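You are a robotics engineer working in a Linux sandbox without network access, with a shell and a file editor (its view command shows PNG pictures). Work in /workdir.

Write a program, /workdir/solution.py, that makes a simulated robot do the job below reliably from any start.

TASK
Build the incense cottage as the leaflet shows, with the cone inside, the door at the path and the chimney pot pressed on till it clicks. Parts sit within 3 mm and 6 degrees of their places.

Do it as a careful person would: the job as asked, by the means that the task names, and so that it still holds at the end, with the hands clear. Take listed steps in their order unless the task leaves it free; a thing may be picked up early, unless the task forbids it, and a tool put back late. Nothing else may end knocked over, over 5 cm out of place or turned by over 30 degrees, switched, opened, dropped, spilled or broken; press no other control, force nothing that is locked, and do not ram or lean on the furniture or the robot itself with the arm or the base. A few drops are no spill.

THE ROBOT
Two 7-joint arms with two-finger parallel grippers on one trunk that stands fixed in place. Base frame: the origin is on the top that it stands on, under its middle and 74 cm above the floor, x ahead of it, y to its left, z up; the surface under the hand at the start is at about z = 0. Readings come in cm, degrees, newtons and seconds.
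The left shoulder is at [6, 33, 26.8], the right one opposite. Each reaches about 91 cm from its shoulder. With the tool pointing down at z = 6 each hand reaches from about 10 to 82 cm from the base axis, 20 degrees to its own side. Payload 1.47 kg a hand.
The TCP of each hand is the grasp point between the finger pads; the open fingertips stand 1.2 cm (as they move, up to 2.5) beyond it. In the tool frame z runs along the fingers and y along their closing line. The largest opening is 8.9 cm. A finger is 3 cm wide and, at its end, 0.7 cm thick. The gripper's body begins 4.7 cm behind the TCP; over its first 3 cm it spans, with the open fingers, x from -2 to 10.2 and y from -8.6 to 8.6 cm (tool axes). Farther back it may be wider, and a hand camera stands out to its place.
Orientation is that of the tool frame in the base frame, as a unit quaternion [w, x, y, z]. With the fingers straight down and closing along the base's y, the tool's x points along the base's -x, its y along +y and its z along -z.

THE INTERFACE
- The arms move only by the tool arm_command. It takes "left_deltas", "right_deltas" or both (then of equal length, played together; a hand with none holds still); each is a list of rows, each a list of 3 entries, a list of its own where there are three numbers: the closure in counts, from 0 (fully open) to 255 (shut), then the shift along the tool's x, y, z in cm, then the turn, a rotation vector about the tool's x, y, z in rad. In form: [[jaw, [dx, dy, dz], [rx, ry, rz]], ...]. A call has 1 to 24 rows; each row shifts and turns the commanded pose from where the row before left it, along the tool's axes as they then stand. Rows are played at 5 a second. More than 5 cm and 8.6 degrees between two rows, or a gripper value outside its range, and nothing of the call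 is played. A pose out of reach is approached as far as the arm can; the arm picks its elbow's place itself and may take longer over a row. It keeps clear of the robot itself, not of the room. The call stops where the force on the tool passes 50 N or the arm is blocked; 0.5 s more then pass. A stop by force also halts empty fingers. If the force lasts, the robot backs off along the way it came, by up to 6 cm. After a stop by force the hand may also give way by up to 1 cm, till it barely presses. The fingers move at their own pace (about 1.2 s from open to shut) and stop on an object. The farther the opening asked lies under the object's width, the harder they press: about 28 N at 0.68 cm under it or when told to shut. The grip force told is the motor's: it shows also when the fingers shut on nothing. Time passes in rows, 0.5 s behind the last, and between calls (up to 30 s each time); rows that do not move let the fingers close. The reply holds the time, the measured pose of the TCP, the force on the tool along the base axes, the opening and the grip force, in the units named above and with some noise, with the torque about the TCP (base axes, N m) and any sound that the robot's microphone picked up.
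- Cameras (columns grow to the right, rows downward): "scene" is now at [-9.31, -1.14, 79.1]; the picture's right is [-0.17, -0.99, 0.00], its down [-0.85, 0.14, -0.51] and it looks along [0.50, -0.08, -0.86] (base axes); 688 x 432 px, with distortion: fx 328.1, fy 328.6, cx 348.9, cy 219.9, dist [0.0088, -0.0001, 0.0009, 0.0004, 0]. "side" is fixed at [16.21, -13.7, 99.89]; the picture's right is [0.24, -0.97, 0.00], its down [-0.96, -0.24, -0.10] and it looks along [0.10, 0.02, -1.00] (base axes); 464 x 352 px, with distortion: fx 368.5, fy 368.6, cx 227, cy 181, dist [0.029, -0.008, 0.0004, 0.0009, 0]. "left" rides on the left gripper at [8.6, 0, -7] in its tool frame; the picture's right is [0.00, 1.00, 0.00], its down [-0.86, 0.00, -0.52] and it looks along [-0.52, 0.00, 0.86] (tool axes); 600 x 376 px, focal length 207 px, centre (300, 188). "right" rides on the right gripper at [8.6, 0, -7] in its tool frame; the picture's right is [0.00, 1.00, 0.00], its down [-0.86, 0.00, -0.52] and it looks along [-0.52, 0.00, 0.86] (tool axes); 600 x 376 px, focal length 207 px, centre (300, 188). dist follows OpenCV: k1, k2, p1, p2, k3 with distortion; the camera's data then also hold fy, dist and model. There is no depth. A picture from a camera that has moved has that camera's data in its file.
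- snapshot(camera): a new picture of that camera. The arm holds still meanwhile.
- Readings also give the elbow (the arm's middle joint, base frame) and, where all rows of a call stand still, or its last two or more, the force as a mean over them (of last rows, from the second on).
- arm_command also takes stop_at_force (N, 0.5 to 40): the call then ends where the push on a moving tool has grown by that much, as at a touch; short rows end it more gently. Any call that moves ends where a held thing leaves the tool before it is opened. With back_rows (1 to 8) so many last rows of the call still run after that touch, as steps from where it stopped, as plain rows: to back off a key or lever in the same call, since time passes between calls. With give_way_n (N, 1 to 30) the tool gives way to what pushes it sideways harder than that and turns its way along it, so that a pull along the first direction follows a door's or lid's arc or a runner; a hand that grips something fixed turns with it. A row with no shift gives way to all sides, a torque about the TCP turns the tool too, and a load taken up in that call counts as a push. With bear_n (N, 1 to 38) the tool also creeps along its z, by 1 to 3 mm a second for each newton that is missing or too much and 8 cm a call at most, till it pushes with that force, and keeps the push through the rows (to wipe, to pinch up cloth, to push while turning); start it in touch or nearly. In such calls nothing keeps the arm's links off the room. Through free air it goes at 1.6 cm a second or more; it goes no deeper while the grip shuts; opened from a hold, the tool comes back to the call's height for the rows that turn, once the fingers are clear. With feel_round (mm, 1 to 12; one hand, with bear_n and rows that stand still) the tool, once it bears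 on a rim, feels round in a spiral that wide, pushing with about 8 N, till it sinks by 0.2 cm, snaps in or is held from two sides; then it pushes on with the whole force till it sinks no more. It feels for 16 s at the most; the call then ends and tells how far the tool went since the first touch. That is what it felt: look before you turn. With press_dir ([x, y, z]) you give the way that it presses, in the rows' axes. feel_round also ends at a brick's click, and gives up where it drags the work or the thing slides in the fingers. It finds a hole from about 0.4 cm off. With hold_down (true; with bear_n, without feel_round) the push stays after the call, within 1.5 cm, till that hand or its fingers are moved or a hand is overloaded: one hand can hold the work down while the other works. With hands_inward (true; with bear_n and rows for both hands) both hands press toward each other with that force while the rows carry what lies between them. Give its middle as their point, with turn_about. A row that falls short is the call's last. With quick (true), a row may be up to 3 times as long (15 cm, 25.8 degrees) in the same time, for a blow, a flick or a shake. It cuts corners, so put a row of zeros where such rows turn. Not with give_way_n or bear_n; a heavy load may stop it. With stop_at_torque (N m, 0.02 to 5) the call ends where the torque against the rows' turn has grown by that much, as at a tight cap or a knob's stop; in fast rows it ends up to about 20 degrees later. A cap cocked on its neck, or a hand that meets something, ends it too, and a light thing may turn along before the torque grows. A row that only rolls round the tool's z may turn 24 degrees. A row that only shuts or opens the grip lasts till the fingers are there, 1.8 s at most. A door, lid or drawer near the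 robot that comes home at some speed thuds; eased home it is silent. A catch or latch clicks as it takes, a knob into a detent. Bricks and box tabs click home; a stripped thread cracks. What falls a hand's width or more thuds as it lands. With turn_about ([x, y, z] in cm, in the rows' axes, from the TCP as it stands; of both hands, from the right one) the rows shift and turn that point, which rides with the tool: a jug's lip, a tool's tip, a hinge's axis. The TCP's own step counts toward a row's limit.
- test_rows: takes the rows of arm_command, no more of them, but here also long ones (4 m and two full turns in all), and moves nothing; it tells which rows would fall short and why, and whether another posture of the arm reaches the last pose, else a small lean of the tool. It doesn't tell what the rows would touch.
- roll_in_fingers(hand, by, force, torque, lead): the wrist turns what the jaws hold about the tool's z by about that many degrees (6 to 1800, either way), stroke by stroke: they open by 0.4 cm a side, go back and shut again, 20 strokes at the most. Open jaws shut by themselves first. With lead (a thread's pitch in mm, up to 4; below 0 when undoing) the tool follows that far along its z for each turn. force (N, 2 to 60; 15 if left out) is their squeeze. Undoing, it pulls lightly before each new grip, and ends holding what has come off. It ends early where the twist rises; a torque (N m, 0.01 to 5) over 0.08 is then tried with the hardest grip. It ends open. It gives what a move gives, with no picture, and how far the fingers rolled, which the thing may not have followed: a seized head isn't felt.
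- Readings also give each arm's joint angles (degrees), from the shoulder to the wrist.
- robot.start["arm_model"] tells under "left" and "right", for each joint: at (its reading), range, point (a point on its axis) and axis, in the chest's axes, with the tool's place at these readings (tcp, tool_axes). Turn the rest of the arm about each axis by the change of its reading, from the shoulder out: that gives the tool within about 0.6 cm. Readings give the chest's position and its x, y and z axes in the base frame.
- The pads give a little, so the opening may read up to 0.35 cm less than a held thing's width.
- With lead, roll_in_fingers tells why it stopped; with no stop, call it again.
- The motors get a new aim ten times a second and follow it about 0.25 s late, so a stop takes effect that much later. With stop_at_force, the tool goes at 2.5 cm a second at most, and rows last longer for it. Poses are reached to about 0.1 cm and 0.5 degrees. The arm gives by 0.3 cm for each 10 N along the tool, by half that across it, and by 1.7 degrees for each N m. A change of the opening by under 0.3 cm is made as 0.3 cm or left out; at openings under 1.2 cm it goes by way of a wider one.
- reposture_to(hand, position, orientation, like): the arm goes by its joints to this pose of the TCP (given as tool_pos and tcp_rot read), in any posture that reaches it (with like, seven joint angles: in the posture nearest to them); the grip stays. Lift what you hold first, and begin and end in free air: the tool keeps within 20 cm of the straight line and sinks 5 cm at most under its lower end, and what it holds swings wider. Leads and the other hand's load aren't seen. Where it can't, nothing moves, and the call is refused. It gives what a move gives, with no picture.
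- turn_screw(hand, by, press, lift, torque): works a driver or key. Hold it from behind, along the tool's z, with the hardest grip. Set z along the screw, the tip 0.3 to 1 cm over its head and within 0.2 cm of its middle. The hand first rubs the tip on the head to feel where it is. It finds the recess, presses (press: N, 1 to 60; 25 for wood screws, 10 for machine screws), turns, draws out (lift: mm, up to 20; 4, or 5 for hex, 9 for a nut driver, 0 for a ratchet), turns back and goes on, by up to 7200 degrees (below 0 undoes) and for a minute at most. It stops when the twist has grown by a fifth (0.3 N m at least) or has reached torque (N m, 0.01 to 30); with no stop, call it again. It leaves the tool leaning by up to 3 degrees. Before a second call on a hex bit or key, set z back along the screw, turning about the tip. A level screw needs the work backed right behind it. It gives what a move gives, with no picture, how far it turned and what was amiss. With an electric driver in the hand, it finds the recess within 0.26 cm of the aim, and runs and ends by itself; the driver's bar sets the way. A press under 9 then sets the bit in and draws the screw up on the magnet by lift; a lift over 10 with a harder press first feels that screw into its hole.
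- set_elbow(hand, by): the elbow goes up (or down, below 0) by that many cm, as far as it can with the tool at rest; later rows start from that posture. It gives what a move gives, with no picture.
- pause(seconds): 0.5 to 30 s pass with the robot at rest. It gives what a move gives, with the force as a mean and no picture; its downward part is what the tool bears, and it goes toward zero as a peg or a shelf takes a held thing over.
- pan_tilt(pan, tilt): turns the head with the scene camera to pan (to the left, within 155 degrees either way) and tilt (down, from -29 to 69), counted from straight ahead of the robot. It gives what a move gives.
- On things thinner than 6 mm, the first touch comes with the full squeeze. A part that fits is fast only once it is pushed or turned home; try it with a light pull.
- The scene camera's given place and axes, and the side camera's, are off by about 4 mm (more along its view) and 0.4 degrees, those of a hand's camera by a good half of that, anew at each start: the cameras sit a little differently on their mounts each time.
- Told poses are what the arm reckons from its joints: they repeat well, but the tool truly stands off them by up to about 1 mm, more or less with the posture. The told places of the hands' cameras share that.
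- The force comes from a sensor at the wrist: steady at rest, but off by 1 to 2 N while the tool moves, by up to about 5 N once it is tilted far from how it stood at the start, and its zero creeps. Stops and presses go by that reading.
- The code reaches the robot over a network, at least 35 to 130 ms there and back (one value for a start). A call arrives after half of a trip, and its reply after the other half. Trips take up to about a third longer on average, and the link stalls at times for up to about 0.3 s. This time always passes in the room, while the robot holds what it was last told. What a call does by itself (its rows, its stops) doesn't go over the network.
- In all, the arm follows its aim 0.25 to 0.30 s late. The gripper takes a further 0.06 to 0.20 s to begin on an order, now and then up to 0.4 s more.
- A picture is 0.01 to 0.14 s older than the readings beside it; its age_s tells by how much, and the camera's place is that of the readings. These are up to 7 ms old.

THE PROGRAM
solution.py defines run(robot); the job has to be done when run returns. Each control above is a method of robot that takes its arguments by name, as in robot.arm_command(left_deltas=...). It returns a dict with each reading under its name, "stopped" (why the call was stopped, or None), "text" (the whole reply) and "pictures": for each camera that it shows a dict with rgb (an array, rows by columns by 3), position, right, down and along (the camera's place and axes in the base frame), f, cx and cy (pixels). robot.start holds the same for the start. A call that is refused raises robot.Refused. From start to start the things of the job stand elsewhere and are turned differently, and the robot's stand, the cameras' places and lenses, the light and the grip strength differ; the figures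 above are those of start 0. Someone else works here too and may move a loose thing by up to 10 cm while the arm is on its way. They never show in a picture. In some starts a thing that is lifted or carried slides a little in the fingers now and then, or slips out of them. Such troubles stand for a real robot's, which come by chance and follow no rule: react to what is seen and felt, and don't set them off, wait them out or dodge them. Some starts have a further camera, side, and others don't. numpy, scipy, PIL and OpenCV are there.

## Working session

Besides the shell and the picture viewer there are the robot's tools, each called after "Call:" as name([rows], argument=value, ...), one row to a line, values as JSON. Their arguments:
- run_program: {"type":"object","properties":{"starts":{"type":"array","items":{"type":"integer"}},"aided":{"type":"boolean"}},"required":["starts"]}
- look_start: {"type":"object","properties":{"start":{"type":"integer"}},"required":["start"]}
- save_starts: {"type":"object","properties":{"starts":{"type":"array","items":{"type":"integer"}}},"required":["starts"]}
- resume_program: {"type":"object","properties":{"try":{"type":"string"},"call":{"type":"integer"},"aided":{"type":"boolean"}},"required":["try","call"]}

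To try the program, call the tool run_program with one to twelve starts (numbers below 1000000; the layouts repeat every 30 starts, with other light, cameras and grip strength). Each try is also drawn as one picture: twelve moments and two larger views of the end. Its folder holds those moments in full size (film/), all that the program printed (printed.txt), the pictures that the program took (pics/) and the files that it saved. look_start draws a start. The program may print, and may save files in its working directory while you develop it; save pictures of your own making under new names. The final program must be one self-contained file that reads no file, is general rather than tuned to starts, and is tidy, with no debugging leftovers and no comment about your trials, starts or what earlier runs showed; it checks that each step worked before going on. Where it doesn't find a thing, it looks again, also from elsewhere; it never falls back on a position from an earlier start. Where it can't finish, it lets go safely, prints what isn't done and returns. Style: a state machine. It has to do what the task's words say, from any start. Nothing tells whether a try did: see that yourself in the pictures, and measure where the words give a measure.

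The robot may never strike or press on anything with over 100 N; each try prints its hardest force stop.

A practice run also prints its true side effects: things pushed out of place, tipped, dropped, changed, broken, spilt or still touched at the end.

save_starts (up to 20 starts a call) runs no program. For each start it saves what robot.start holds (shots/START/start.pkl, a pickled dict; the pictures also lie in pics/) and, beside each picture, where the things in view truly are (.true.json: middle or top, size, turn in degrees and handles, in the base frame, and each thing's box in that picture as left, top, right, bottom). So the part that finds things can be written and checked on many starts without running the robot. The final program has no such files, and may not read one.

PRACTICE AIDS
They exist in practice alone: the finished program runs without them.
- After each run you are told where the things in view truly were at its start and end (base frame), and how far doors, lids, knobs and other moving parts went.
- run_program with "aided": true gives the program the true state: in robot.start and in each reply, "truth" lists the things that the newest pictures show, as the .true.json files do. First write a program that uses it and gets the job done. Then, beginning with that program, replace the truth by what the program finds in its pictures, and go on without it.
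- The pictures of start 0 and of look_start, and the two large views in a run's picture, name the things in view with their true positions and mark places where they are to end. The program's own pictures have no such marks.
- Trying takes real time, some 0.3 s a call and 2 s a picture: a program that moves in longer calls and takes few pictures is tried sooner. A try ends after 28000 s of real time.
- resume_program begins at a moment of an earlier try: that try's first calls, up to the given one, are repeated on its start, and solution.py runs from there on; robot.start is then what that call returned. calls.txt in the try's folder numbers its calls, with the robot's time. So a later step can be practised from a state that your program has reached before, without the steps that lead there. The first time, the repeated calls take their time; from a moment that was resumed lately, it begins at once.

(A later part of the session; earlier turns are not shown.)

```bash
cd /workdir && cat src/e_bench.py src/f_plan.py src/g_task.py
```

```text
# ----------------------------------------------------------------- the bench

class Thing:
    """A thing on the bench. It looks the same after a turn by period; at is its pose, where that is known."""

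    def __init__(self, name, shape, period):
        self.name, self.shape, self.period = name, shape, period
        self.at = None

    def spins(self, step=None):
        return [flat(0, 0, 0, yaw) for yaw in range(0, 360, step or self.period)]

    def rests(self):
        """The poses in which it may be found standing, at x = y = 0."""
        return [flat(0, 0, RACK_TOP if self.shape in PLATES else 0, yaw) for yaw in range(0, min(self.period, 180), 10)]


class Part(Thing):
    """A part, with its seat on its host. It is gripped across width, the fingertips at the height tips."""

    def __init__(self, name, shape, period, host, seat, width, tips, hover):
        super().__init__(name, shape, period)
        self.host, self.seat, self.width, self.tips, self.hover = host, seat, width, tips, hover
        self.placed = False

    @property
    def goal(self):
        return self.host.at @ self.seat


WALLS = (WINDOW_WALL, DOOR_WALL, END_WALL)
PLATES = (*WALLS, TALL_FIR, SHORT_FIR)
ROUND = 10
LEAFLET = Shape(None, [plate([(0, 0), (12, 26.5), (20, 26.5), (20, 0)], 140)], step=6)
UNKNOWN = Shape(None, [box(-30, 30, 0, 40, 0, 12)], step=6)
POLE = Shape(None, [turned((8, 0), (8, 19)), box(-12, 3, -3, 3, 0, 60)], step=4)
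COLUMN = Shape(None, [turned((6.4, 0), (6.4, 1.5)), turned((5.2, 0), (5.2, 30))], step=3)
ROBOT = [(POLE, pose()), (COLUMN, pose((6, 33, 0))), (COLUMN, pose((6, -33, 0)))]
FOUND = 0.52


def recognise(pictures, shape, guesses, others, rivals=()):
    """The best pose that a fit from one of the guesses gives; None if none is borne out, or a rival shape fits better.

    Heights are measured only where the pictures can tell them: of a wide thing, or from several places.
    """
    def judge(candidate, guess):
        at = fit(pictures, candidate, guess, others, UPRIGHT if candidate is BASE or len(pictures) > 1 else STANDING)
        return evidence(pictures, candidate, at, others), at

    for score, at in sorted((judge(shape, guess) for guess in guesses), key=lambda entry: -entry[0]):
        if score < 0.75: log("recognise", shape.colour, round(score, 2))
        if score > FOUND and all(judge(rival, at)[0] < score for rival in rivals if rival is not shape):
            return at
    return None


class Bench:
    """What is known of the things on the bench. The parts are listed in the leaflet's order."""

    def __init__(self):
        self.base = base = Thing("base", BASE, 360)
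        self.racks = [Thing("rack", RACK, 180), Thing("rack", RACK, 180)]
        self.leaflet_foot = None
        x, y = HOUSE

        def on_base(name, shape, u, v, yaw, tips=3.9, hover=2.4):
            return Part(name, shape, 180, base, flat(u, v, BASE_TOP, yaw), THICK, tips, hover)

        cup = Part("burner cup", CUP, ROUND, base, flat(x, y, BASE_TOP - 0.9, 0), 2.76, 1.1, 2.2)
        roof = Part("roof", ROOF, 180, base, flat(x, y, BASE_TOP + WALL_HEIGHT - 0.6, 0), 2.6, 4.5, 2.2)
        self.parts = [
            cup,
            Part("incense cone", CONE, ROUND, cup, flat(0, 0, 1.5, 0), 1.4, 0.95, 2.2),
            on_base("two-window wall", WINDOW_WALL, x, y + 3.55, 0),
            on_base("outer end wall", END_WALL, x - 4.75, y, 90, hover=8.6),
            on_base("inner end wall", END_WALL, x + 4.75, y, 90, hover=8.6),
            on_base("door wall", DOOR_WALL, x, y - 3.55, 0, hover=8.6),
            roof,
            Part("chimney pot", POT, ROUND, roof, flat(0, 0, 6.3, 0), 2.4, 0.5, 2.4),
            on_base("short fir", SHORT_FIR, 7.6, -2.5, 0, tips=2.6),
            on_base("tall fir", TALL_FIR, 6.8, 4.0, 0, tips=4.4)]

    def known(self, *but):
        """Shape and pose of each thing whose pose is known, but for some."""
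        return [(thing.shape, thing.at) for thing in [self.base, *self.racks, *self.parts]
                if thing.at is not None and thing not in but]

    def obstacles(self, *but):
        return self.known(*but) + ([(LEAFLET, pose((self.leaflet_foot, 0, 0)))] if self.leaflet_foot else [])

    def unknown(self):
        """The stretches of bench on both sides of the kit, where other things may stand."""
        ys = [y for shape, at in self.known() for y in carry(at, shape.corners)[:, 1]] or [0]
        return [(UNKNOWN, flat(30, max(ys) + 2, 0, 0)), (UNKNOWN, flat(30, min(ys) - 2, 0, 180))]

    def move(self, thing, at):
        """Note a thing's new pose; the parts that are built onto it go along."""
        for part in self.parts:
            if part.placed and part.host is thing:
                self.move(part, at @ inverse(thing.at) @ part.at)
        thing.at = at

    def refit(self, thing, pictures):
        """Look for a thing near its last pose. Gives whether it is there."""
        at = recognise(pictures, thing.shape, [thing.at], self.known(thing))
        if at is not None:
            self.move(thing, at)
        return at is not None

    @property
    def level(self):
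        """The height of the bench's top."""
        return 0.0 if self.base.at is None else self.base.at[2, 3]

    def area(self):
        return (-2, (self.leaflet_foot or 64) + 1), (-62, 38)

    def is_free(self, thing, at):
        """Whether no other thing of that colour is known to be at this pose."""
        return all(shape.colour != thing.shape.colour or shape is BASE
                   or norm(carry(at, thing.shape.middle) - carry(other, shape.middle)) > 2
                   for shape, other in self.known(thing))

    def find(self, thing, pictures):
        """Look for a thing near its last pose, then in the racks, then anywhere. Gives whether it was found."""
        def in_racks():
            return [rack.at @ pose((0, y, RACK_TOP)) for rack in self.racks for y in (-5.2, 0, 5.2)
                    if rack.at is not None and thing.shape in PLATES]

        def anywhere():
            rests = [shifted(rest, self.level * Z) for rest in thing.rests()]
            return [at @ spin for at in search(pictures, thing.shape, rests, self.area())
                    for spin in (thing.spins(180) if thing.period == 360 else [pose()])]

        if thing.at is not None and self.refit(thing, pictures):
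            return True
        for guesses in (in_racks, anywhere):
            at = recognise(pictures, thing.shape, [g for g in guesses() if self.is_free(thing, g)], self.known(thing),
                           WALLS if thing.shape in WALLS else ())
            if at is not None and self.is_free(thing, at):
                self.move(thing, at)
                return True
        return False

    def find_leaflet(self, pictures):
        """The leaflet's foot is where the bench turns pale, beyond the base."""
        xs = np.arange(carry(self.base.at, BASE.corners)[:, 0].max() + 2, 70, 0.25)
        points = np.array([[(x, self.base.at[1, 3] + y, 0) for y in range(-12, 13)] for x in xs])
        pale, seen = 0, 0
        for picture in pictures:
            pixels = picture.project(points)
            pale = pale + (picture.at(picture.colour("pale"), pixels) * picture.shows(pixels)).sum(axis=1)
            seen = seen + picture.shows(pixels).sum(axis=1)
        beyond = np.flatnonzero(pale > 0.4 * seen + 1)
        self.leaflet_foot = xs[beyond[0]] if len(beyond) else xs[-1]


# ------------------------------------------------------------------ planning

ROOMY = 2.0


def gap(shape, at, other, other_at):
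    """About how far two things are apart, up to ROOMY."""
    least = ROOMY
    if norm(carry(at, shape.middle) - carry(other_at, other.middle)) < shape.radius + other.radius + ROOMY:
        for a, b, a_in_b in ((shape, other, inverse(other_at) @ at), (other, shape, inverse(at) @ other_at)):
            points = carry(a_in_b, a.skin)
            near = ((points > b.corners.min(axis=0) - ROOMY) & (points < b.corners.max(axis=0) + ROOMY)).all(axis=1)
            least = b.depth(points[near]).min(initial=least)
    return least


class Grasp:
    """A way to hold a part: the tool's pose in the part's frame, and the opening with which it comes and goes."""

    def __init__(self, part, spin, tilt):
        self.tilt, self.width = tilt, part.width
        self.opening = part.width + (1.6 if part.period == ROUND else 2.0)
        axes = spin[:3, :3] @ DOWN @ rot(Y, tilt)
        slope = abs(axes[2, 0])
        from_corner = min(1.5, 0.2 / max(slope, 0.01))
        tip = np.array([-np.sign(axes[2, 0]) * (1.5 - from_corner), 0, tip_reach(part.width)])
        self.tool = pose((part.tips + from_corner * slope) * Z - axes @ tip, axes)


def grasps(part):
    return [Grasp(part, spin, tilt) for tilt in (0, 15, -15, 30, -30, 45, -45)
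            for spin in part.spins({ROUND: 20, 180: 90 if part.shape is ROOF else 180}[part.period])]


class Planner:
    """Chooses hand and grasp for a part, and ways that keep clear of the things on the bench."""

    def __init__(self, bench):
        self.bench = bench

    def crowding(self, tool, opening, part, under=None):
        """A cost for how near the hand comes to other things; it may come close to what the part stands on."""
        shape, cost = hand(opening), 0
        if carry(tool, shape.corners)[:, 2].min() < 0.05:
            return np.inf
        for other, at in self.bench.obstacles(part) + ROBOT:
            room = gap(shape, tool, other, at)
            if room < (0.05 if under and other is under.shape else 0.25):
                return np.inf
            cost += 0 if under and other is under.shape else 2 * (ROOMY - room) ** 2
        return cost + sum(max(0, -gap(shape, tool, *zone)) for zone in self.bench.unknown())

    def way(self, arm, start, goal, opening, load=None, from_here=True):
        """Poses from start to goal: up, across at the least height that is clear, and down.

        A load is a part and the tool's pose in its frame.
        """
        moving = [(hand(opening), pose())] + ([(load[0].shape, inverse(load[1]))] if load else [])
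        obstacles = self.bench.obstacles(*(load[:1] if load else ())) + self.bench.unknown()
        lowest = max(start[2, 3], goal[2, 3])
        for z in np.arange(lowest, max(lowest, 36) + 1, 1.5):
            across = [at_height(start, z)] + arm.arc(at_height(start, z), at_height(goal, z), from_here)
            if all(gap(shape, tool @ in_tool, *obstacle) > 1.2
                   for tool in across for shape, in_tool in moving for obstacle in obstacles):
                break
        return across + [goal]

    def ends(self, arm, part, grasp):
        """The poses in which the part may be set down with this grasp, the cheapest first, with their costs."""
        found = []
        for spin in part.spins(20 if part.period == ROUND else None):
            tool = part.goal @ spin @ grasp.tool
            found.append((arm.strain(tool), spin, tool))
        found.sort(key=lambda entry: entry[0])
        costs = [(strain + self.crowding(tool, grasp.opening, part, part.host), spin) for strain, spin, tool in found[:8]]
        return sorted((entry for entry in costs if entry[0] < np.inf), key=lambda entry: entry[0])

    def options(self, arms, part, working):
        """All workable (cost, arm, grasp, spin on the seat), the cheapest first."""
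        found = []
        for arm in arms:
            for grasp in grasps(part):
                tool = part.at @ grasp.tool
                cost = arm.strain(tool) + (between(tool[:3, 2], -Z) / 12) ** 2 + (0 if arm is working else 6)
                found.append((cost, arm, grasp, tool))
        found.sort(key=lambda entry: entry[0])
        options = []
        for cost, arm, grasp, tool in found:
            if len(options) >= 12 and cost > options[11][0]:
                break
            cost += self.crowding(tool, grasp.opening, part)
            if cost < np.inf:
                options += [(cost + end_cost, arm, grasp, spin) for end_cost, spin in self.ends(arm, part, grasp)[:1]]
                options.sort(key=lambda entry: entry[0])
        return options


# ------------------------------------------------------------------- the job

HIGH = 33.0
IN_HAND = (0.5, 0.1, 0.5, 0.003, 0.15, 0.01)
SLID = (0.003, 0.1, 0.5, 0.001, 0.001, 0.01)
FIRM = (0.003, 0.1, 0.003, 0.001, 0.001, 0.01)


def raised(at, by):
    return shifted(at, by * Z)


class Builder:
    """The state machine. Each state is a method that does one step, checks it, and gives the next state."""

    def __init__(self, robot):
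        self.link = Link(robot)
        self.arms = [Arm(self.link, "right"), Arm(self.link, "left")]
        self.bench = Bench()
        self.planner = Planner(self.bench)
        self.pictures = []
        self.part = self.grasp = self.spin = self.in_hand = None
        self.holding = False
        self.tries = collections.Counter()

    def run(self):
        state = self.make_room
        while state:
            state = state()

    # ---- helpers

    def again(self, step, limit):
        """Count a try of this step for the present part; gives whether it is still allowed."""
        self.tries[self.part, step] += 1
        return self.tries[self.part, step] <= limit

    def way_to(self, goal):
        load = (self.part, self.in_hand) if self.holding else None
        return self.planner.way(self.arm, self.arm.aim, goal, self.arm.opening, load)

    def travel(self, goal):
        """Gives whether the hand got there."""
        stopped = self.arm.follow(self.way_to(goal), settle=True)
        distance, angle = apart(self.arm.tool, goal)
        if stopped or distance > 0.6 or angle > 3:
            log("travel failed", stopped, distance, angle)
            self.arm.aim = self.arm.tool
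            return False
        return True

    def park(self, arm):
        start, goal = at_height(arm.aim, max(HIGH, arm.aim[2, 3])), pose((34, 50 * arm.side, HIGH))
        goal[:3, :3] = pointing_down(180 + 30 * arm.side)
        arm.follow([start] + arm.arc(start, goal))

    def view_of(self, point, roll, height):
        """The tool's pose for a look down at a point, from one side."""
        x, y, _ = point - self.arm.shoulder
        axes = pointing_down(np.degrees(np.arctan2(y, x)) + roll)
        return at_height(pose(point - 3 * axes[:, 0], axes), height)

    def look_from(self, views):
        """Pictures from those of the views that the arm can take up."""
        for view in views:
            if self.arm.reaches(thin_way(self.way_to(view))) and self.travel(view):
                yield self.arm.look()

    def high_views(self):
        return [pose((x, y, HIGH), pointing_down(yaw)) for x, y, yaw in
                ((40, -12, 180), (36, -40, 170), (36, 14, 200), (34, -22, 100), (34, -2, 270))]

    def off_seat(self, part, at):
        """How far a pose is from the part's seat: distance and angle."""
        return min((apart(at, part.goal @ spin) for spin in part.spins(2 if part.period == ROUND else None)),
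                   key=lambda off: off[1])

    # ---- states

    def make_room(self):
        """Lift both hands, and put the idle one aside."""
        for arm in self.arms:
            arm.follow([at_height(arm.aim, max(HIGH, arm.aim[2, 3]))])
        self.park(self.arms[1])
        return self.find_base

    def find_base(self):
        """Look down on the bench, from one place after another, till the base shows."""
        for picture in self.look_from(self.high_views()):
            self.pictures = [picture]
            if self.bench.find(self.bench.base, self.pictures):
                return self.calibrate
        return self.give_up("the base was not found")

    def calibrate(self):
        """Look at the base from four sides, to learn how the working hand's camera sits."""
        arm, base = self.arm, self.bench.base
        rolls = sorted((50, 135, 220, 305), reverse=arm.polar(arm.aim)[3] > 180)
        pictures = list(self.look_from([self.view_of(base.at[:3, 3], roll, 17) for roll in rolls]))
        others = self.bench.known(base)
        if len(pictures) > 2:
            at = calibrate(arm.camera, pictures, base.at, others)
            score = min(evidence([picture], BASE, at, others) for picture in pictures)
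            log("calibrated", arm.name, arm.camera.correction.round(3), arm.camera.grey, score)
            if score > FOUND:
                self.bench.move(base, at)
                for picture in self.pictures:
                    picture.refresh()
                self.pictures += pictures
                return self.find_parts
        arm.camera.__init__()
        return self.find_base if self.again("calibrate", 3) else self.give_up("the camera could not be calibrated")

    def find_parts(self):
        """Find the racks and all loose parts, in the pictures at hand or else in further ones."""
        bench, further = self.bench, self.look_from(self.high_views())
        if bench.leaflet_foot is None:
            bench.find_leaflet(self.pictures)
        missing = bench.racks + [part for part in bench.parts if not part.placed]
        while True:
            missing = [thing for thing in missing if not self.pictures or not bench.find(thing, self.pictures)]
            picture = next(further, None) if missing else None
            if picture is None:
                break
            self.pictures.append(picture)
        for thing in missing:
            thing.at = None
        self.pictures = []
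        return self.choose

    def choose(self):
        """Take up the next part in the leaflet's order."""
        self.part = next((part for part in self.bench.parts if not part.placed), None)
        if self.part is None:
            return self.finish
        if not self.again("choose", 6):
            return self.give_up(f"the {self.part.name} could not be put in place")
        return self.find_parts if self.part.at is None else self.plan

    def plan(self):
        """Choose a hand and a grasp that serve both where the part is and where it goes."""
        part = self.part
        for cost, arm, grasp, spin in self.planner.options(self.arms, part, self.arm)[:20]:
            pick, place = part.at @ grasp.tool, part.goal @ spin @ grasp.tool
            over = raised(pick, self.rise(part))
            poses = thin_way(self.planner.way(arm, arm.aim, over, grasp.opening)) + [pick] + thin_way(
                self.planner.way(arm, over, raised(place, part.hover), part.width, (part, grasp.tool), False)) + [place]
            ok = arm.reaches(poses)
            log("option", arm.name, round(cost, 1), "tilt", grasp.tilt, "rolls", arm.polar(pick)[3].round(), arm.polar(place)[3].round(), ok)
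            if ok:
                self.grasp, self.spin = grasp, spin
                return self.approach if arm is self.arm else functools.partial(self.change_hands, arm)
        return self.give_up(f"no hand reaches the {part.name}")

    def change_hands(self, arm):
        self.park(self.arm)
        self.arm = arm
        return self.approach if arm.camera.calibrated else self.calibrate

    @staticmethod
    def rise(part):
        """How far over its grasp the hand is clear of a part."""
        return part.shape.corners[:, 2].max() - part.tips + 2.5

    def measure(self, pictures):
        """Fit the part anew. Gives how far it is from where it was thought, or None if it is not there."""
        part, before = self.part, self.part.at
        if not self.bench.refit(part, pictures):
            return None
        if part.period == ROUND:
            part.at = pose(part.at[:3, 3], before[:3, :3])
        log("measured", (part.at[:3, 3] - before[:3, 3]).round(3), round(apart(before, part.at)[1], 2))
        return apart(before, part.at)[0]

    def approach(self):
        """Hover over the part and measure it from there."""
        part, arm = self.part, self.arm
        if not self.travel(raised(part.at @ self.grasp.tool, max(7, self.rise(part)))):
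            return self.choose
        arm.set_opening(self.grasp.opening)
        self.pictures = [arm.look()]
        moved = self.measure(self.pictures)
        return self.find_parts if moved is None else self.take if moved < 0.6 else self.choose

    def take(self):
        """Go down round the part, measure it once more, grip it and lift it."""
        part, arm = self.part, self.arm
        pick = part.at @ self.grasp.tool
        over = raised(pick, self.rise(part))
        arm.follow([raised(pick, arm.aim[2, 3] - pick[2, 3]), raised(over, -1.5)], step=1.5)
        stopped = arm.follow([pick], step=0.4, settle=True, stop_at_force=6)
        moved = None if stopped else self.measure(self.pictures + [arm.look()])
        self.pictures = []
        if moved is not None and moved < 0.5:
            pick = part.at @ self.grasp.tool
            if apart(pick, arm.tool)[0] > 0.12:
                arm.follow([pick], settle=True)
            self.in_hand = inverse(part.at) @ arm.tool
            arm.set_opening(0)
            log("gripped", arm.opening, arm.reading("ft_force"), (inverse(self.in_hand) @ self.grasp.tool)[:3, 3].round(3))
            if -0.45 < arm.opening - self.grasp.width < 0.25:
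                self.holding = True
                arm.follow([raised(pick, 1.5)], step=0.5)
                return self.carry
            arm.set_opening(self.grasp.opening)
        log("take failed", stopped, moved)
        arm.follow([over])
        return self.find_parts

    def still_holds(self):
        self.holding = self.arm.opening > self.grasp.width - 0.55
        return self.holding

    def carry(self):
        """Bring the part to just over its seat."""
        part = self.part
        self.travel(raised(part.goal @ self.spin @ self.in_hand, part.hover))
        return self.align if self.still_holds() else self.lost

    def lost(self):
        log("LOST", self.part.name, self.arm.tool[:3, 3])
        self.arm.set_opening(FULL_OPENING)
        return self.find_parts

    def align(self):
        """Measure the seat, and how the part sits in the fingers, and bring the one over the other."""
        part, arm, bench = self.part, self.arm, self.bench
        picture = arm.look()
        part.at = picture.tool @ inverse(self.in_hand)
        for host in dict.fromkeys((bench.base, part.host)):
            before = host.at
            seen = bench.refit(host, [picture])
            log("host", host.name, seen, (host.at[:3, 3] - before[:3, 3]).round(3), round(apart(host.at, before)[1], 2))
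        if not seen:
            return self.give_up("the seat is not seen")
        fits = []
        for sigma in (IN_HAND, SLID, FIRM):
            held = fit([picture], part.shape, part.at, (), sigma, WIDE, picture.tool[:3, :3])
            fits.append((evidence([picture], part.shape, held), held))
            log("in hand", (picture.tool[:3, :3].T @ (carry(held, part.shape.middle) - carry(part.at, part.shape.middle))).round(3),
                np.degrees(picture.tool[:3, :3].T @ rotvec(held[:3, :3] @ part.at[:3, :3].T)).round(2),
                round(fits[-1][0], 2))
        held = fits[2][1] if apart(fits[1][1], fits[2][1])[0] < 0.12 else fits[1][1]
        self.in_hand = inverse(held) @ picture.tool
        arm.follow([raised(part.goal @ self.spin @ self.in_hand, part.hover)], settle=True)
        return self.insert

    def insert(self):
        """Lower the part till it touches, and check that it went in."""
        part, arm = self.part, self.arm
        place = part.goal @ self.spin @ self.in_hand
        stopped = arm.follow([raised(place, 1.5)], step=0.2, stop_at_force=4)
        stopped = stopped or arm.follow([raised(place, -0.6)], step=0.16, stop_at_force=9)
        short = arm.tool[2, 3] - place[2, 3]
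        log("insert", bool(stopped), "short", round(short, 3), "xy", (place[:3, :3].T @ (arm.tool[:3, 3] - place[:3, 3])).round(3), arm.reading("ft_force"), arm.reading("wrist_torque"))
        if not self.still_holds():
            return self.lost
        if 0.35 < short < 1.3:
            r = arm.play([[arm.jaw, STILL, STILL]] * 3, bear_n=8, feel_round=3, press_dir=(arm.tool[:3, :3].T @ -Z).tolist())
            arm.aim = arm.tool
            short = arm.tool[2, 3] - place[2, 3]
            log("felt", "short", round(short, 3), "xy", (place[:3, :3].T @ (arm.tool[:3, 3] - place[:3, 3])).round(3))
        if short < 0.35:
            return self.press if part.shape is POT else self.release
        arm.follow([raised(place, part.hover)], settle=True)
        return self.align if self.again("insert", 2) else self.give_up(f"the {part.name} does not go in")

    def press(self):
        """Press the pot on till it clicks."""
        part, arm = self.part, self.arm
        place = part.goal @ self.spin @ self.in_hand
        for force in (14, 22, 30, 38):
            r = arm.play([[arm.jaw, STILL, STILL]] * 5, bear_n=force, give_way_n=3)
            log("press", force, (arm.tool[:3, 3] - place[:3, 3]).round(2), apart(arm.tool, place)[1], arm.reading("ft_force"), r.get("heard"))
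            if r.get("heard"):
                break
        arm.aim = arm.tool
        return self.release

    def release(self):
        """Let go, draw back, and see that the part stands in its seat."""
        part, arm = self.part, self.arm
        arm.set_opening(self.grasp.opening)
        self.holding = False
        part.at = part.goal @ self.spin
        arm.follow([raised(arm.aim, self.rise(part))], step=1.5, settle=True)
        picture = arm.look()
        seen = self.bench.refit(part.host, [picture]), self.bench.refit(part, [picture])
        log("verify", seen, np.round(self.off_seat(part, part.at), 2), round(evidence([picture], part.shape, part.at, self.bench.known(part)), 2))
        part.placed = True
        return self.choose

    def give_up(self, why):
        print("Not done:", why)
        return self.finish

    def finish(self):
        self.arm.follow([at_height(self.arm.aim, HIGH)])
        return None


def run(robot):
    Builder(robot).run()
```

```bash
cd /workdir && cat dev/lib.py dev/shw.py dev/mont.py; ls runs runs/013_start2; head -c 2500 tab.txt
```

```text
"""Loads the sources into one namespace for offline work."""
import glob,json,pickle,sys,time,os
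os.chdir('/workdir')
for _f in sorted(glob.glob('/workdir/src/*.py')):
    exec(compile(open(_f).read(),_f,'exec'))
SH={'cottage base':(BASE,0),'door wall':(DOOR_WALL,2),'two-window wall':(WINDOW_WALL,2),'end wall':(END_WALL,2),'tall fir':(TALL_FIR,2),'short fir':(SHORT_FIR,2),'burner cup':(CUP,0),'incense cone':(CONE,0),'cottage roof':(ROOF,0),'chimney pot':(POT,0)}
def truth(s):
    th={}
    for f in glob.glob(f'/workdir/shots/{s%30}/pics/*.true.json'):
        for t in json.load(open(f))['things']: th[(t['name'],tuple(t['centre']))]=t
    out=[(t['name'],SH[t['name']][0],flat(*t['centre'][:2],SH[t['name']][1],t['yaw'])) for t in th.values() if t['name'] in SH]
    for n,_,at in list(out):
        if n=='two-window wall': out.append(('rack',RACK,shifted(at,[0,0,-2])))
        if n=='short fir': out.append(('rack',RACK,at@pose([0,5.2,-2])))
    return out
def tool_of(r,h):
    w,x,y,z=r[h+'_tcp_rot']; return pose(r[h+'_tool_pos'],Rotation.from_quat([x,y,z,w]).as_matrix())
def draw(p,things,scale=2,col=(0,255,0),im=None,others=()):
    if im is None: im=cv2.resize(np.clip(p.rgb,0,255).astype(np.uint8)[...,::-1],None,fx=scale,fy=scale,interpolation=cv2.INTER_CUBIC)
    for sh,at in things:
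        i,px,n,rim=p.outline(sh,at,others)
        for q in px: cv2.circle(im,tuple(np.int32(np.round(((q+.5)*scale-.5)*8))),4,col,-1,cv2.LINE_AA,3)
    return im
def mont(ims,cols,flip=True):
    ims=[i[::-1,::-1] if flip else i for i in ims]
    h=max(i.shape[0] for i in ims); w=max(i.shape[1] for i in ims)
    out=np.zeros(((len(ims)+cols-1)//cols*h,cols*w,3),np.uint8)
    for k,i in enumerate(ims): out[k//cols*h:k//cols*h+i.shape[0],k%cols*w:k%cols*w+i.shape[1]]=i
    return out
def show(at): return '(%.2f %.2f %.2f yaw %.1f tilt %.1f)'%(*at[:3,3],yaw_of(at),between(at[:3,2],Z))
def load(run):
    return pickle.load(open(glob.glob(f'/workdir/runs/{run}*/rec.pkl')[0],'rb'))
def picture(d,camera=None):
    if camera is None:
        camera=Camera(); camera.correction=d['correction']; camera.grey=d['grey']; camera.calibrated=d['calibrated']
    return Picture(d['data'],camera,d['tool'],d['opening'])
def crop(p,pt,things,half=45,sc=7,extra=(),others=()):
    im=draw(p,things,sc,others=others)
    for pts,col in extra:
        for q in p.project(pts): cv2.circle(im,tuple(np.int32(np.round(((q+.5)*sc-.5)*8))),6,col,-1,cv2.LINE_AA,3)
    c=(p.project(pt)*sc).astype(int); h=half*sc
    return im[max(0,c[1]-h):c[1]+h,max(0,c[0]-h):c[0]+h]
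def thing(d,name): return [at for n,at,_ in d['things'] if n==name][0]
exec(open('/workdir/dev/lib.py').read())
# usage: shw.py run "[idx]" cols scale [o]
R=load(sys.argv[1]); ims=[]
NS={'base':BASE,'rack':RACK}; NS.update({p.name:p.shape for p in Bench().parts})
for i in eval(sys.argv[2]):
    d=R[i]; p=picture(d); sc=float(sys.argv[4])
    th=[(NS[n],at) for n,at,_ in d['things'] if at is not None] if len(sys.argv)>5 else []
    im=draw(p,[],sc)
    for t in th: im=draw(p,[t],sc,im=im,others=[o for o in th if o is not t])
    im=np.ascontiguousarray(im[::-1,::-1]); cv2.putText(im,'%d %s %s'%(i,d['state'],d['part']),(5,im.shape[0]-8),0,.5,(0,255,255),1)
    ims.append(im)
cv2.imwrite('view/a.png',mont(ims,int(sys.argv[3]),False))
import sys,pickle,cv2,numpy as np
def mont(ims,cols,scale=1,flip=False):
    ims=[cv2.resize(i[::-1,::-1] if flip else i,None,fx=scale,fy=scale,interpolation=cv2.INTER_CUBIC) for i in ims]
    h=max(i.shape[0] for i in ims); w=max(i.shape[1] for i in ims)
    rows=(len(ims)+cols-1)//cols
    out=np.zeros((rows*h,cols*w,3),np.uint8)
    for k,i in enumerate(ims): out[k//cols*h:k//cols*h+i.shape[0],k%cols*w:k%cols*w+i.shape[1]]=i
    return out
if __name__=='__main__':
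    sh=pickle.load(open(sys.argv[1],'rb')); idx=eval(sys.argv[2]); cols=int(sys.argv[3]); sc=float(sys.argv[4])
    cv2.imwrite(sys.argv[5],mont([sh[i]['rgb'][...,::-1] for i in idx],cols,sc,True))
runs:
002_start1
004_start0
005_start0
006_start0
007_start0
008_start0
009_start20
010_start0
011_start0
012_start0
013_start1
013_start2
013_start3
013_start4
013_start5
013_start6

runs/013_start2:
calls.txt
film
film.png
pics
printed.txt
rec.pkl
solution.py
start 0 ['scene', 'right', 'left', 'side'] [49.48, 0.42, 33.84] [39.52, -38.32, 33.08] [-9.7, 59.5]
   burner cup         [21.7, 6.9, 1.1] [2.8, 2.7, 2.2] 156.0 0 
   chimney pot        [47.3, -24.5, 1.3] [2.4, 2.4, 2.5] 158.0 0 
   cottage base       [32.2, -13.9, 1.2] [21.0, 15.0, 2.4] -90.0 0 
   cottage leaflet    [64.9, -11.6, 13.3] [42.0, 19.3, 26.5] -90.0 0 
   cottage roof       [48.2, -7.3, 3.6] [11.4, 9.2, 7.2] -85.0 0 
   door wall          [39.6, 11.2, 4.9] [8.4, 0.9, 7.5] -108.0 0 
   end wall           [34.3, -31.5, 4.9] [8.0, 0.9, 7.5] -88.0 0 
   end wall           [39.5, -31.3, 4.9] [8.0, 0.9, 7.5] -88.0 0 
   incense cone       [19.3, -9.2, 1.7] [1.6, 1.6, 3.4] -142.0 0 
   panel rack         [34.3, -31.5, 1.0] [10.0, 16.0, 2.0] -88.0 0 
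   short fir          [29.1, -31.6, 4.5] [3.6, 0.9, 6.6] -88.0 0 
   tall fir           [49.5, 8.1, 6.0] [4.6, 0.9, 9.6] -108.0 0 
   two-window wall    [44.6, 9.7, 4.9] [8.4, 0.9, 7.5] -108.0 0 
start 1 ['scene', 'right', 'left', 'side'] [39.03, 3.19, 32.22] [42.86, -44.36, 33.6] [-14.8, 60.1]
   burner cup         [15.1, -15.5, 1.1] [2.8, 2.7, 2.2] 82.0 0 
   chimney pot        [48.3, -20.7, 1.3] [2.4, 2.4, 2.5] -28.0 0 
   cottage base       [32.2, -13.9, 1.2] [21.0, 15.0, 2.4] -87.0 0 
   cottage roof       [50.3, -5.6, 3.6] [11.4, 9.2, 7.2] -89.0 0 
   door wall          [21.7, 9.0, 4.9] [8.4, 0.9, 7.5] -102.0 0 
   end wall           [43.1, -31.9, 4.9] [8.0, 0.9, 7.5] -90.0 0 
   end wall           [48.3, -31.9, 4.9] [8.0, 0.9, 7.5] -90.0 0 
   incense cone       [39.8, 11.0, 1.7] [1.6, 1.6, 3.4] 131.0 0 
   short fir          [37.9, -31.9, 4.5] [3.6, 0.9, 6.6] -90.0 0 
   tall fir           [31.8, 6.9, 6.0] [4.6, 0.9, 9.6] -102.0 0 
   two-window wall    [26.8, 7.9, 4.9] [8.4, 0.9, 7.5] -102.0 0 
   wall rack          [26.8, 7.9, 1.0] [10.0, 16.0, 2.0] -102.0 0 
start 2 ['scene', 'right', 'left', 'side'] [46.28, -1.94, 32.29] [37.75, -51.72, 30.43] [-22.9, 60.1]
   burner cup         [22.4, -37.6, 1.1] [2.8, 2.7, 2.2] 13.0 0 
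   chimney pot        [48.7, -26.4, 1.3] [2.4, 2.4, 2.5] -113.0 0 
   cottage base       [35.9, -18.5, 1.2] [21.0, 15.0, 2.4] -87.0 0 
   cottage roof       [50.5, -13.0, 3.6] [11.4, 9.2, 7.2] -90.0 0 
   door wall          [24.7, 2.4, 4.9] [8.4, 0.9, 7.5] -74.0 0 
   end wall           [35.2, -38.2, 4.9] [8.0, 0.9, 7.5] -90.0 0 
   end wall           [40.4, -38.2, 4.9] [8.0, 0.9, 7.5] -90.0 0 
   incense cone       [21.3, -19.7, 1.7] [1.6, 1.6, 3.4] -161.0 0 
   short fir    
```

View /workdir/start0/pics/000_scene.png

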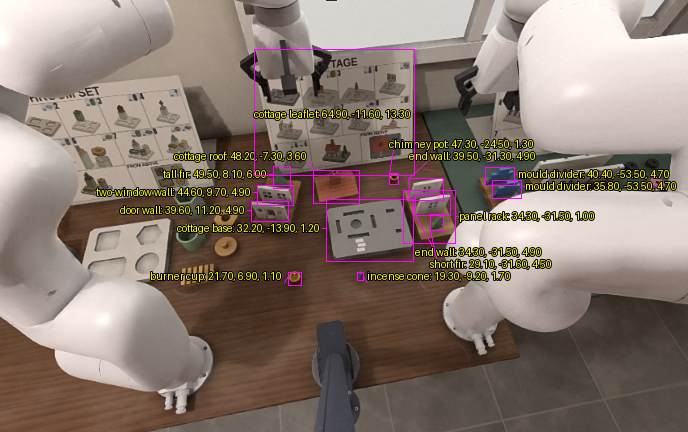

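```bash
cd /workdir && for s in 1 2 3 6; do echo == $s; grep -n -A22 "align chimney" runs/013_start$s/printed.txt | cut -c1-220 | head -32; done
```

```text
== 1
227: 353.4   365    63 align chimney pot right
228-    picture 40 ([33.6, -10.8, 18.4], -34.0, 0, 'in tool', [0.11, -0.07, 1.72])
229-    host base True [ 0.005 -0.025  0.   ] 0.05
230-    host roof True [ 0.002  0.035 -0.   ] 0.12
231-    in hand [-0.008 -0.127  0.054] [-0.01 -0.71  0.  ] 0.85
232-    in hand [ 0.    -0.127  0.059] [-0. -0.  0.] 0.85
233-    in hand [ 0.    -0.112  0.   ] [ 0. -0.  0.] 0.76
234- 354.9   367    63 insert chimney pot right
235-    insert True short -0.029 xy [-0.062 -0.041  0.029] [-0.8, -0.3, 1.2] [0.03, 0.0, 0.01]
236- 360.2   373    63 press chimney pot right
237-    press 14 [ 0.22  0.17 -0.07] 0.27252419802696404 [-2.2, -1.9, 13.3] None
238-    !! arm_command {'heard': 'snap'}
239-    press 22 [ 0.15  0.2  -0.53] 0.4848677114777624 [-3.1, -1.8, 19.5] snap
240- 363.6   379    63 release chimney pot right
241-    picture 41 ([33.5, -10.6, 15.9], -39.0, 0, 'in tool', [-0.06, -0.17, 4.72])
242-    verify (True, True) [0.05 0.39] 0.77
243- 367.4   384    64 choose chimney pot right
244- 367.4   384    64 plan short fir right
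245-    option right 0.1 tilt 0 rolls 90.0 68.0 True
246- 367.4   384    64 approach short fir right
247-    travel failed None 0.9343428052091243 0.48432885479628257
248- 371.6   386    64 choose short fir right
249- 371.6   386    64 plan short fir right
== 2
199: 279.6   263    14 align chimney pot right
200-    picture 35 ([37.2, -15.1, 18.3], -121.0, 0, 'in tool', [-0.04, -0.06, 1.84])
201-    host base True [ 0.081  0.02  -0.016] 0.05
202-    host roof True [-0.031 -0.016  0.   ] 0.06
203-    in hand [-0.029 -0.012 -0.017] [ 0.01 -1.13  0.  ] 0.91
204-    in hand [-0.    -0.014 -0.034] [ 0. -0.  0.] 0.93
205-    in hand [-0.001 -0.013 -0.001] [0. 0. 0.] 0.91
206- 281.0   264    14 insert chimney pot right
207-    insert True short 0.091 xy [-0.048 -0.001 -0.091] [0.2, -0.2, 0.4] [0.02, 0.03, 0.0]
208- 285.9   270    14 press chimney pot right
209-    press 14 [0.15 0.05 0.05] 0.7526367515664051 [-2.2, -1.5, 14.2] None
210-    press 22 [ 0.21  0.09 -0.42] 1.0101360054261843 [-2.3, -0.1, 16.7] None
211-    press 30 [ 0.33  0.13 -0.6 ] 0.9456621364626552 [-3.2, -1.7, 29.4] None
212-    press 38 [ 0.34  0.13 -0.61] 1.1001775261957032 [-3.9, -2.1, 37.3] None
213- 292.2   283    14 release chimney pot right
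214-    picture 36 ([37.2, -15.1, 16.0], -131.0, 0, 'in tool', [-0.1, -0.26, 3.61])
215-    verify (True, True) [0.09 0.06] 0.86
216- 295.9   287    14 choose chimney pot right
217- 295.9   287    14 plan short fir right
218-    option right 0.8 tilt 0 rolls 100.0 79.0 True
219- 295.9   288    14 approach short fir right
220-    travel failed None 1.9546741823164342 0.9734603469186571
221- 300.0   290    14 choose short fir right
== 3
307: 356.1   357    64 align chimney pot right
308-    picture 40 ([31.8, -8.9, 18.3], 49.0, 0, 'in tool', [0.07, 0.02, 1.74])
309-    host base True [0.014 0.013 0.008] 0.03
310-    host roof True [-0.04  -0.026 -0.   ] 0.06
311-    in hand [-0.01   0.071  0.038] [ 0.   -0.71 -0.  ] 0.89
312-    in hand [-0.     0.071  0.036] [ 0. -0. -0.] 0.91
313-    in hand [0.001 0.073 0.001] [ 0. -0. -0.] 0.89
314- 357.6   359    64 insert chimney pot right
315-    insert True short 0.052 xy [ 0.028 -0.016 -0.052] [0.2, -0.6, 1.0] [0.06, 0.03, 0.0]
316- 362.5   365    64 press chimney pot right
317-    press 14 [0.15 0.02 0.06] 0.41114195364368894 [-2.1, -0.9, 12.3] None
318-    press 22 [ 0.19  0.05 -0.32] 0.5481723183114264 [-2.2, -2.3, 18.2] None
319-    press 30 [ 0.27  0.08 -0.52] 0.4878007598342295 [-3.3, -3.8, 29.9] None
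320-    press 38 [ 0.1   0.07 -0.54] 0.5746890658712088 [-5.3, -1.6, 37.5] None
321- 369.1   379    64 release chimney pot right
322-    picture 41 ([31.9, -8.8, 16.0], 51.0, 0, 'in tool', [-0.3, -0.52, 3.67])
323-    verify (True, True) [0.07 0.64] 0.86
324- 372.9   384    64 choose chimney pot right
325- 372.9   384    64 plan short fir right
326-    option right 3.6 tilt 0 rolls 201.0 55.0 True
327- 372.9   386    65 approach short fir right
328-    travel failed None 2.1289174264710247 0.5844735366038906
329- 380.2   389    65 choose short fir right
== 6
241: 390.0   406    39 align chimney pot right
242-    picture 40 ([30.6, -8.8, 18.3], -94.0, 0, 'in tool', [0.04, 0.04, 1.8])
243-    host base True [0.001 0.022 0.026] 0.02
244-    host roof True [-0.037 -0.031 -0.001] 0.02
245-    in hand [ 0.038  0.045 -0.005] [ 0.01 -1.08  0.01] 0.95
246-    in hand [0.    0.042 0.041] [ 0.   -0.    0.01] 0.91
247-    in hand [0.    0.042 0.   ] [ 0.   -0.    0.01] 0.91
248- 391.5   408    40 insert chimney pot right
249-    insert True short 0.049 xy [ 0.025  0.005 -0.049] [0.0, -0.3, 0.7] [-0.03, 0.03, 0.01]
250- 396.6   415    40 press chimney pot right
251-    press 14 [0.07 0.04 0.02] 0.4498534423412651 [-2.0, -3.3, 13.5] None
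252-    press 22 [ 0.17  0.1  -0.48] 0.8979522580202415 [-0.8, -0.2, 16.4] None
253-    press 30 [ 0.13  0.08 -0.64] 1.1787208871696884 [-1.1, -2.5, 28.4] None
254-    press 38 [ 0.14  0.08 -0.64] 1.1787208871696884 [-2.1, -1.5, 36.7] None
255- 403.2   433    40 release chimney pot right
256-    picture 41 ([30.5, -8.8, 16.0], -104.0, 0, 'in tool', [0.54, -0.2, 3.45])
257-    verify (True, True) [0.   0.03] 0.89
258- 407.1   439    40 choose chimney pot right
259- 407.1   439    40 plan short fir right
260-    option right 4.7 tilt 0 rolls 98.0 57.0 True
261- 407.1   440    40 approach short fir right
262-    travel failed None 1.8514502746526877 1.3083735917474708
263- 412.6   443    40 choose short fir right
```

```bash
cd /workdir && cat runs/013_start2/calls.txt | sed -n '1,12p' | cut -c1-200; wc -l runs/013_start*/calls.txt; ls runs/013_start2/pics | head -5; ls runs/013_start2/film; du -sh runs; df -h /workdir | tail -1
```

```text
1 0.8 s arm_command
2 1.5 s arm_command
3 6.9 s arm_command
4 8.5 s arm_command
5 8.6 s test_rows
6 14.0 s arm_command
7 15.5 s arm_command
8 15.6 s snapshot
9 16.1 s test_rows
10 21.3 s arm_command
11 21.4 s snapshot
12 21.5 s test_rows
  229 runs/013_start1/calls.txt
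  209 runs/013_start2/calls.txt
  238 runs/013_start3/calls.txt
  125 runs/013_start4/calls.txt
  116 runs/013_start5/calls.txt
  236 runs/013_start6/calls.txt
 1153 total
000_left.json
000_left.png
000_right.json
000_right.png
000_scene.json
00_0s.png
01_21s.png
02_51s.png
03_72s.png
04_90s.png
05_119s.png
06_141s.png
07_178s.png
08_214s.png
09_251s.png
10_313s.png
11_354s.png
431M	runs
/dev/vda        252G  2.0G   80G   3% /
```

```bash
cd /workdir && for s in 1 2 3 4 5 6; do echo == $s $(grep calibrated runs/013_start$s/printed.txt | cut -c1-90); awk '/ insert .* right/{n=$5" "$6} /insert (True|False)/{print n, $0} /felt/{print "     ", $0}' runs/013_start$s/printed.txt | tr -s ' ' | sed 's/insert True//; s/\[[^]]*\]$//' | cut -c1-110; done
```

```text
== 1 calibrated right [ 0.043 0.061 -0.068 0.002 0.002 -0. ] [163.0868 160.79968 153.
burner cup  short -0.091 xy [-0.027 -0.016 0.101] [-0.8, -0.3, 0.8] 
incense cone  short -0.039 xy [0.066 0.025 0.039] [-0.8, 0.3, 0.7] 
two-window wall  short 0.015 xy [ 0.007 -0.046 -0.015] [-0.7, -0.4, 1.5] 
outer end  short -0.014 xy [-0.008 -0.041 0.014] [-0.5, -0.3, 0.3] 
inner end  short -0.053 xy [ 0.008 -0.005 0.053] [-0.4, 0.0, 0.6] 
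door wall  short -0.021 xy [-0.012 -0.07 0.021] [-0.8, -0.5, 0.4] 
roof right  short -0.019 xy [-0.01 -0.037 0.019] [-0.7, -0.4, -2.2] 
chimney pot  short -0.029 xy [-0.062 -0.041 0.029] [-0.8, -0.3, 1.2] 
short fir  short 0.651 xy [-0.044 -0.077 -0.651] [-0.1, 0.1, -0.3] 
 felt short 0.021 xy 
tall fir  short -0.099 xy [-0.038 -0.044 0.099] [-0.4, 0.3, 0.4] 
== 2 calibrated right [ 0.06 -0.068 0.075 -0.001 -0.002 -0.001] [149.37306 155.05469 151.
burner cup  short 0.045 xy [ 0. -0.03 -0.046] [-0.1, -0.1, -0.1] 
incense cone  short -0.003 xy [ 0.047 0.098 -0.01 ] [-0.2, -0.1, 0.9] 
two-window wall  short 0.013 xy [-0.022 0.056 -0.013] [-0.1, -0.1, 0.5] 
outer end  short 0.535 xy [ 0.033 0.001 -0.535] [-0.4, -0.1, 0.6] 
 felt short -0.285 xy 
inner end  short 0.686 xy [ 0.009 0.038 -0.686] [-0.5, -0.1, 0.1] 
 felt short -0.054 xy 
door wall  short -0.004 xy [-0.006 -0.057 0.004] [-0.2, 0.1, 0.6] 
roof right  short -0.102 xy [0.038 0.054 0.103] [0.3, 0.0, -2.3] 
chimney pot  short 0.091 xy [-0.048 -0.001 -0.091] [0.2, -0.2, 0.4] 
short fir  short 0.804 xy [-0.005 -0.029 -0.803] [-2.6, -1.0, 6.6] 
 felt short 0.024 xy 
tall fir  short -0.007 xy [ 0.013 -0.013 0.007] [-0.3, 0.5, 0.3] 
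== 3 calibrated right [-0.056 -0.036 -0.387 0.002 0.001 0.001] [174.64432 166.29358 152.
burner cup  short 0.035 xy [-0.046 0.006 -0.035] [0.0, 0.0, 0.7] 
incense cone  short -0.006 xy [ 0.015 -0.043 0.002] [0.2, 0.0, 0.9] 
two-window wall  short 0.036 xy [-0.043 -0.03 -0.036] [0.1, -0.5, 0.2] 
outer end  short 0.005 xy [-0.001 0.008 -0.005] [0.0, -0.3, 0.1] 
inner end  short 0.042 xy [-0.027 0.02 -0.042] [-0.2, -0.7, 0.9] 
door wall  short -0.031 xy [0.029 0. 0.031] [0.3, -0.5, 1.0] 
roof right  short 0.118 xy [-0.007 0.029 -0.118] [0.2, -0.4, -2.3] 
chimney pot  short 0.052 xy [ 0.028 -0.016 -0.052] [0.2, -0.6, 1.0] 
short fir  short 0.003 xy [ 0.027 -0.035 -0.003] [0.2, -0.8, 1.1] 
tall fir  short 0.724 xy [ 0.005 -0.036 -0.724] [0.0, -0.4, 0.5] 
 felt short 0.004 xy 
== 4 calibrated right [ 0.224 0.275 0.513 0.006 -0.001 -0.001] [176.07639 175.86658 169.
burner cup  short 0.052 xy [ 0.017 -0.022 -0.058] [-0.1, 0.1, 0.2] 
incense cone  short 0.002 xy [ 0.028 0.059 -0.002] [-0.1, 0.2, 0.7] 
two-window wall  short 0.704 xy [-0.008 -0.021 -0.704] [-0.1, 0.0, -0.6] 
 felt short 0.004 xy 
outer end  short 6.583 xy [ 0.108 0.116 -6.583] [-0.4, 0.6, 0.8] 
outer end  short -0.006 xy [ 0.044 -0.016 0.007] [-0.3, 0.1, 0.2] 
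== 5 calibrated right [ 0.052 -0.077 -0.311 -0.003 -0.001 -0.001] [138.87535 137.02995 130.
burner cup  short 0.077 xy [-0.013 0.004 -0.077] [0.1, -0.1, 0.5] 
incense cone  short -0.097 xy [ 0.01 -0.011 0.097] [-0.1, -0.5, 1.1] 
two-window wall  short 0.028 xy [ 0.002 0.003 -0.029] [-0.3, -0.4, 0.6] 
outer end  short 0.055 xy [ 0.013 0.044 -0.055] [-0.2, -0.1, 0.6] 
inner end  short 6.594 xy [ 0.102 -0.009 -6.593] [-0.2, -0.1, 0.4] 
inner end  short 6.607 xy [ 0.126 -0.031 -6.607] [-0.1, 0.0, 0.1] 
inner end  short 6.587 xy [ 0.072 -0.041 -6.586] [-0.2, 0.1, 0.6] 
== 6 calibrated right [ 0.268 -0.073 -0.777 0.002 -0.004 -0.003] [177.6423 173.19827 168.
burner cup  short 0.069 xy [-0.031 0.006 -0.061] [-0.5, 0.2, 0.7] 
incense cone  short -0.029 xy [0.081 0.074 0.008] [-0.4, 0.4, 0.5] 
two-window wall  short 0.667 xy [ 0.025 0.017 -0.667] [-0.3, -0.1, -0.7] 
 felt short 0.037 xy 
outer end  short 0.725 xy [ 0.022 -0.037 -0.724] [-0.2, 0.0, -0.7] 
 felt short 0.075 xy 
inner end  short 0.64 xy [-0.022 -0.05 -0.64 ] [-0.3, 0.4, -1.1] 
 felt short -0.0 xy 
door wall  short 0.089 xy [ 0.032 0.02 -0.089] [0.2, -0.6, 0.5] 
roof right  short 0.059 xy [ 0.031 0.05 -0.059] [-0.2, -0.2, -2.6] 
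chimney pot  short 0.049 xy [ 0.025 0.005 -0.049] [0.0, -0.3, 0.7] 
short fir  short 0.678 xy [-0.01 -0.042 -0.678] [0.0, 0.4, 0.7] 
 felt short -0.062 xy 
tall fir  short -0.041 xy [-0.007 0.013 0.041] [0.1, -0.2, 0.8] 
```

```bash
cd /workdir && grep -n -A26 "align outer end" runs/013_start6/printed.txt | cut -c1-250 | head -18;  grep -n -A18 "align inner end" runs/013_start6/printed.txt | cut -c1-250 | head -32
```

```text
144: 227.3   225    37 align outer end wall right
145-    picture 24 ([30.4, -4.1, 13.8], -180.0, 0, 'in tool', [-0.01, 0.05, 3.46])
146-    host base True [ 0.016 -0.022 -0.038] 0.01
147-    in hand [-0.298  0.006  0.2  ] [ 0.04 -1.38  0.21] 0.93
148-    in hand [-0.     0.013 -0.003] [0.  0.  0.1] 0.84
149-    in hand [-0.     0.013 -0.   ] [0.  0.  0.1] 0.84
150- 228.8   228    37 insert outer end wall right
151-    insert True short 0.725 xy [ 0.022 -0.037 -0.724] [-0.2, 0.0, -0.7] [-0.02, 0.0, 0.01]
152-    !! arm_command {'stopped': 'stopped in row 3 (right hand): it sank and bears again, or is held from two sides; the commanded pose is now t', 'the right tool went since the first touch': [0.02, -0.18, 0.0]}
153-    felt short 0.075 xy [ 0.051  0.138 -0.076]
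154- 249.4   261    37 release outer end wall right
155-    picture 25 ([30.5, -4.1, 5.3], -179.0, 0, 'in tool', [0.03, -0.02, 8.66])
156-    verify (True, True) [0.05 0.36] 0.97
157- 252.7   264    37 choose outer end wall right
158- 252.7   264    37 plan inner end wall right
159-    option right 0.6 tilt 0 rolls 96.0 142.0 True
160- 252.7   265    37 approach inner end wall right
161-    picture 26 ([36.7, -32.2, 4.9], -83.0, 0, 'in tool', [0.01, 0.06, 10.43])
168: 270.0   280    37 align inner end wall right
169-    picture 28 ([30.5, -13.5, 13.8], 0.0, 0, 'in tool', [0.08, 0.02, 3.5])
170-    host base True [ 0.003 -0.027  0.016] 0.13
171-    in hand [-0.261 -0.017  0.178] [-0.04 -1.25  0.08] 0.83
172-    in hand [-0.    -0.014 -0.003] [-0.   -0.    0.02] 0.91
173-    in hand [-0.    -0.013 -0.   ] [-0.   -0.   -0.01] 0.93
174- 271.5   282    37 insert inner end wall right
175-    insert True short 0.64 xy [-0.022 -0.05  -0.64 ] [-0.3, 0.4, -1.1] [-0.08, -0.01, 0.01]
176-    !! arm_command {'the right tool went since the first touch': [-0.15, -0.3, -0.01]}
177-    felt short -0.0 xy [-0.173  0.25   0.   ]
178- 299.8   329    37 release inner end wall right
179-    picture 29 ([30.3, -13.6, 5.3], 1.0, 0, 'in tool', [0.35, -0.19, 8.17])
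180-    verify (True, True) [0.08 0.28] 0.88
181- 303.4   334    37 choose inner end wall right
182- 303.4   334    37 plan door wall right
183-    option right 2.9 tilt 0 rolls 171.0 221.0 True
184- 303.4   334    38 approach door wall right
185-    travel failed None 0.8385903465931065 0.8634775965161625
186- 307.6   336    38 choose door wall right
```

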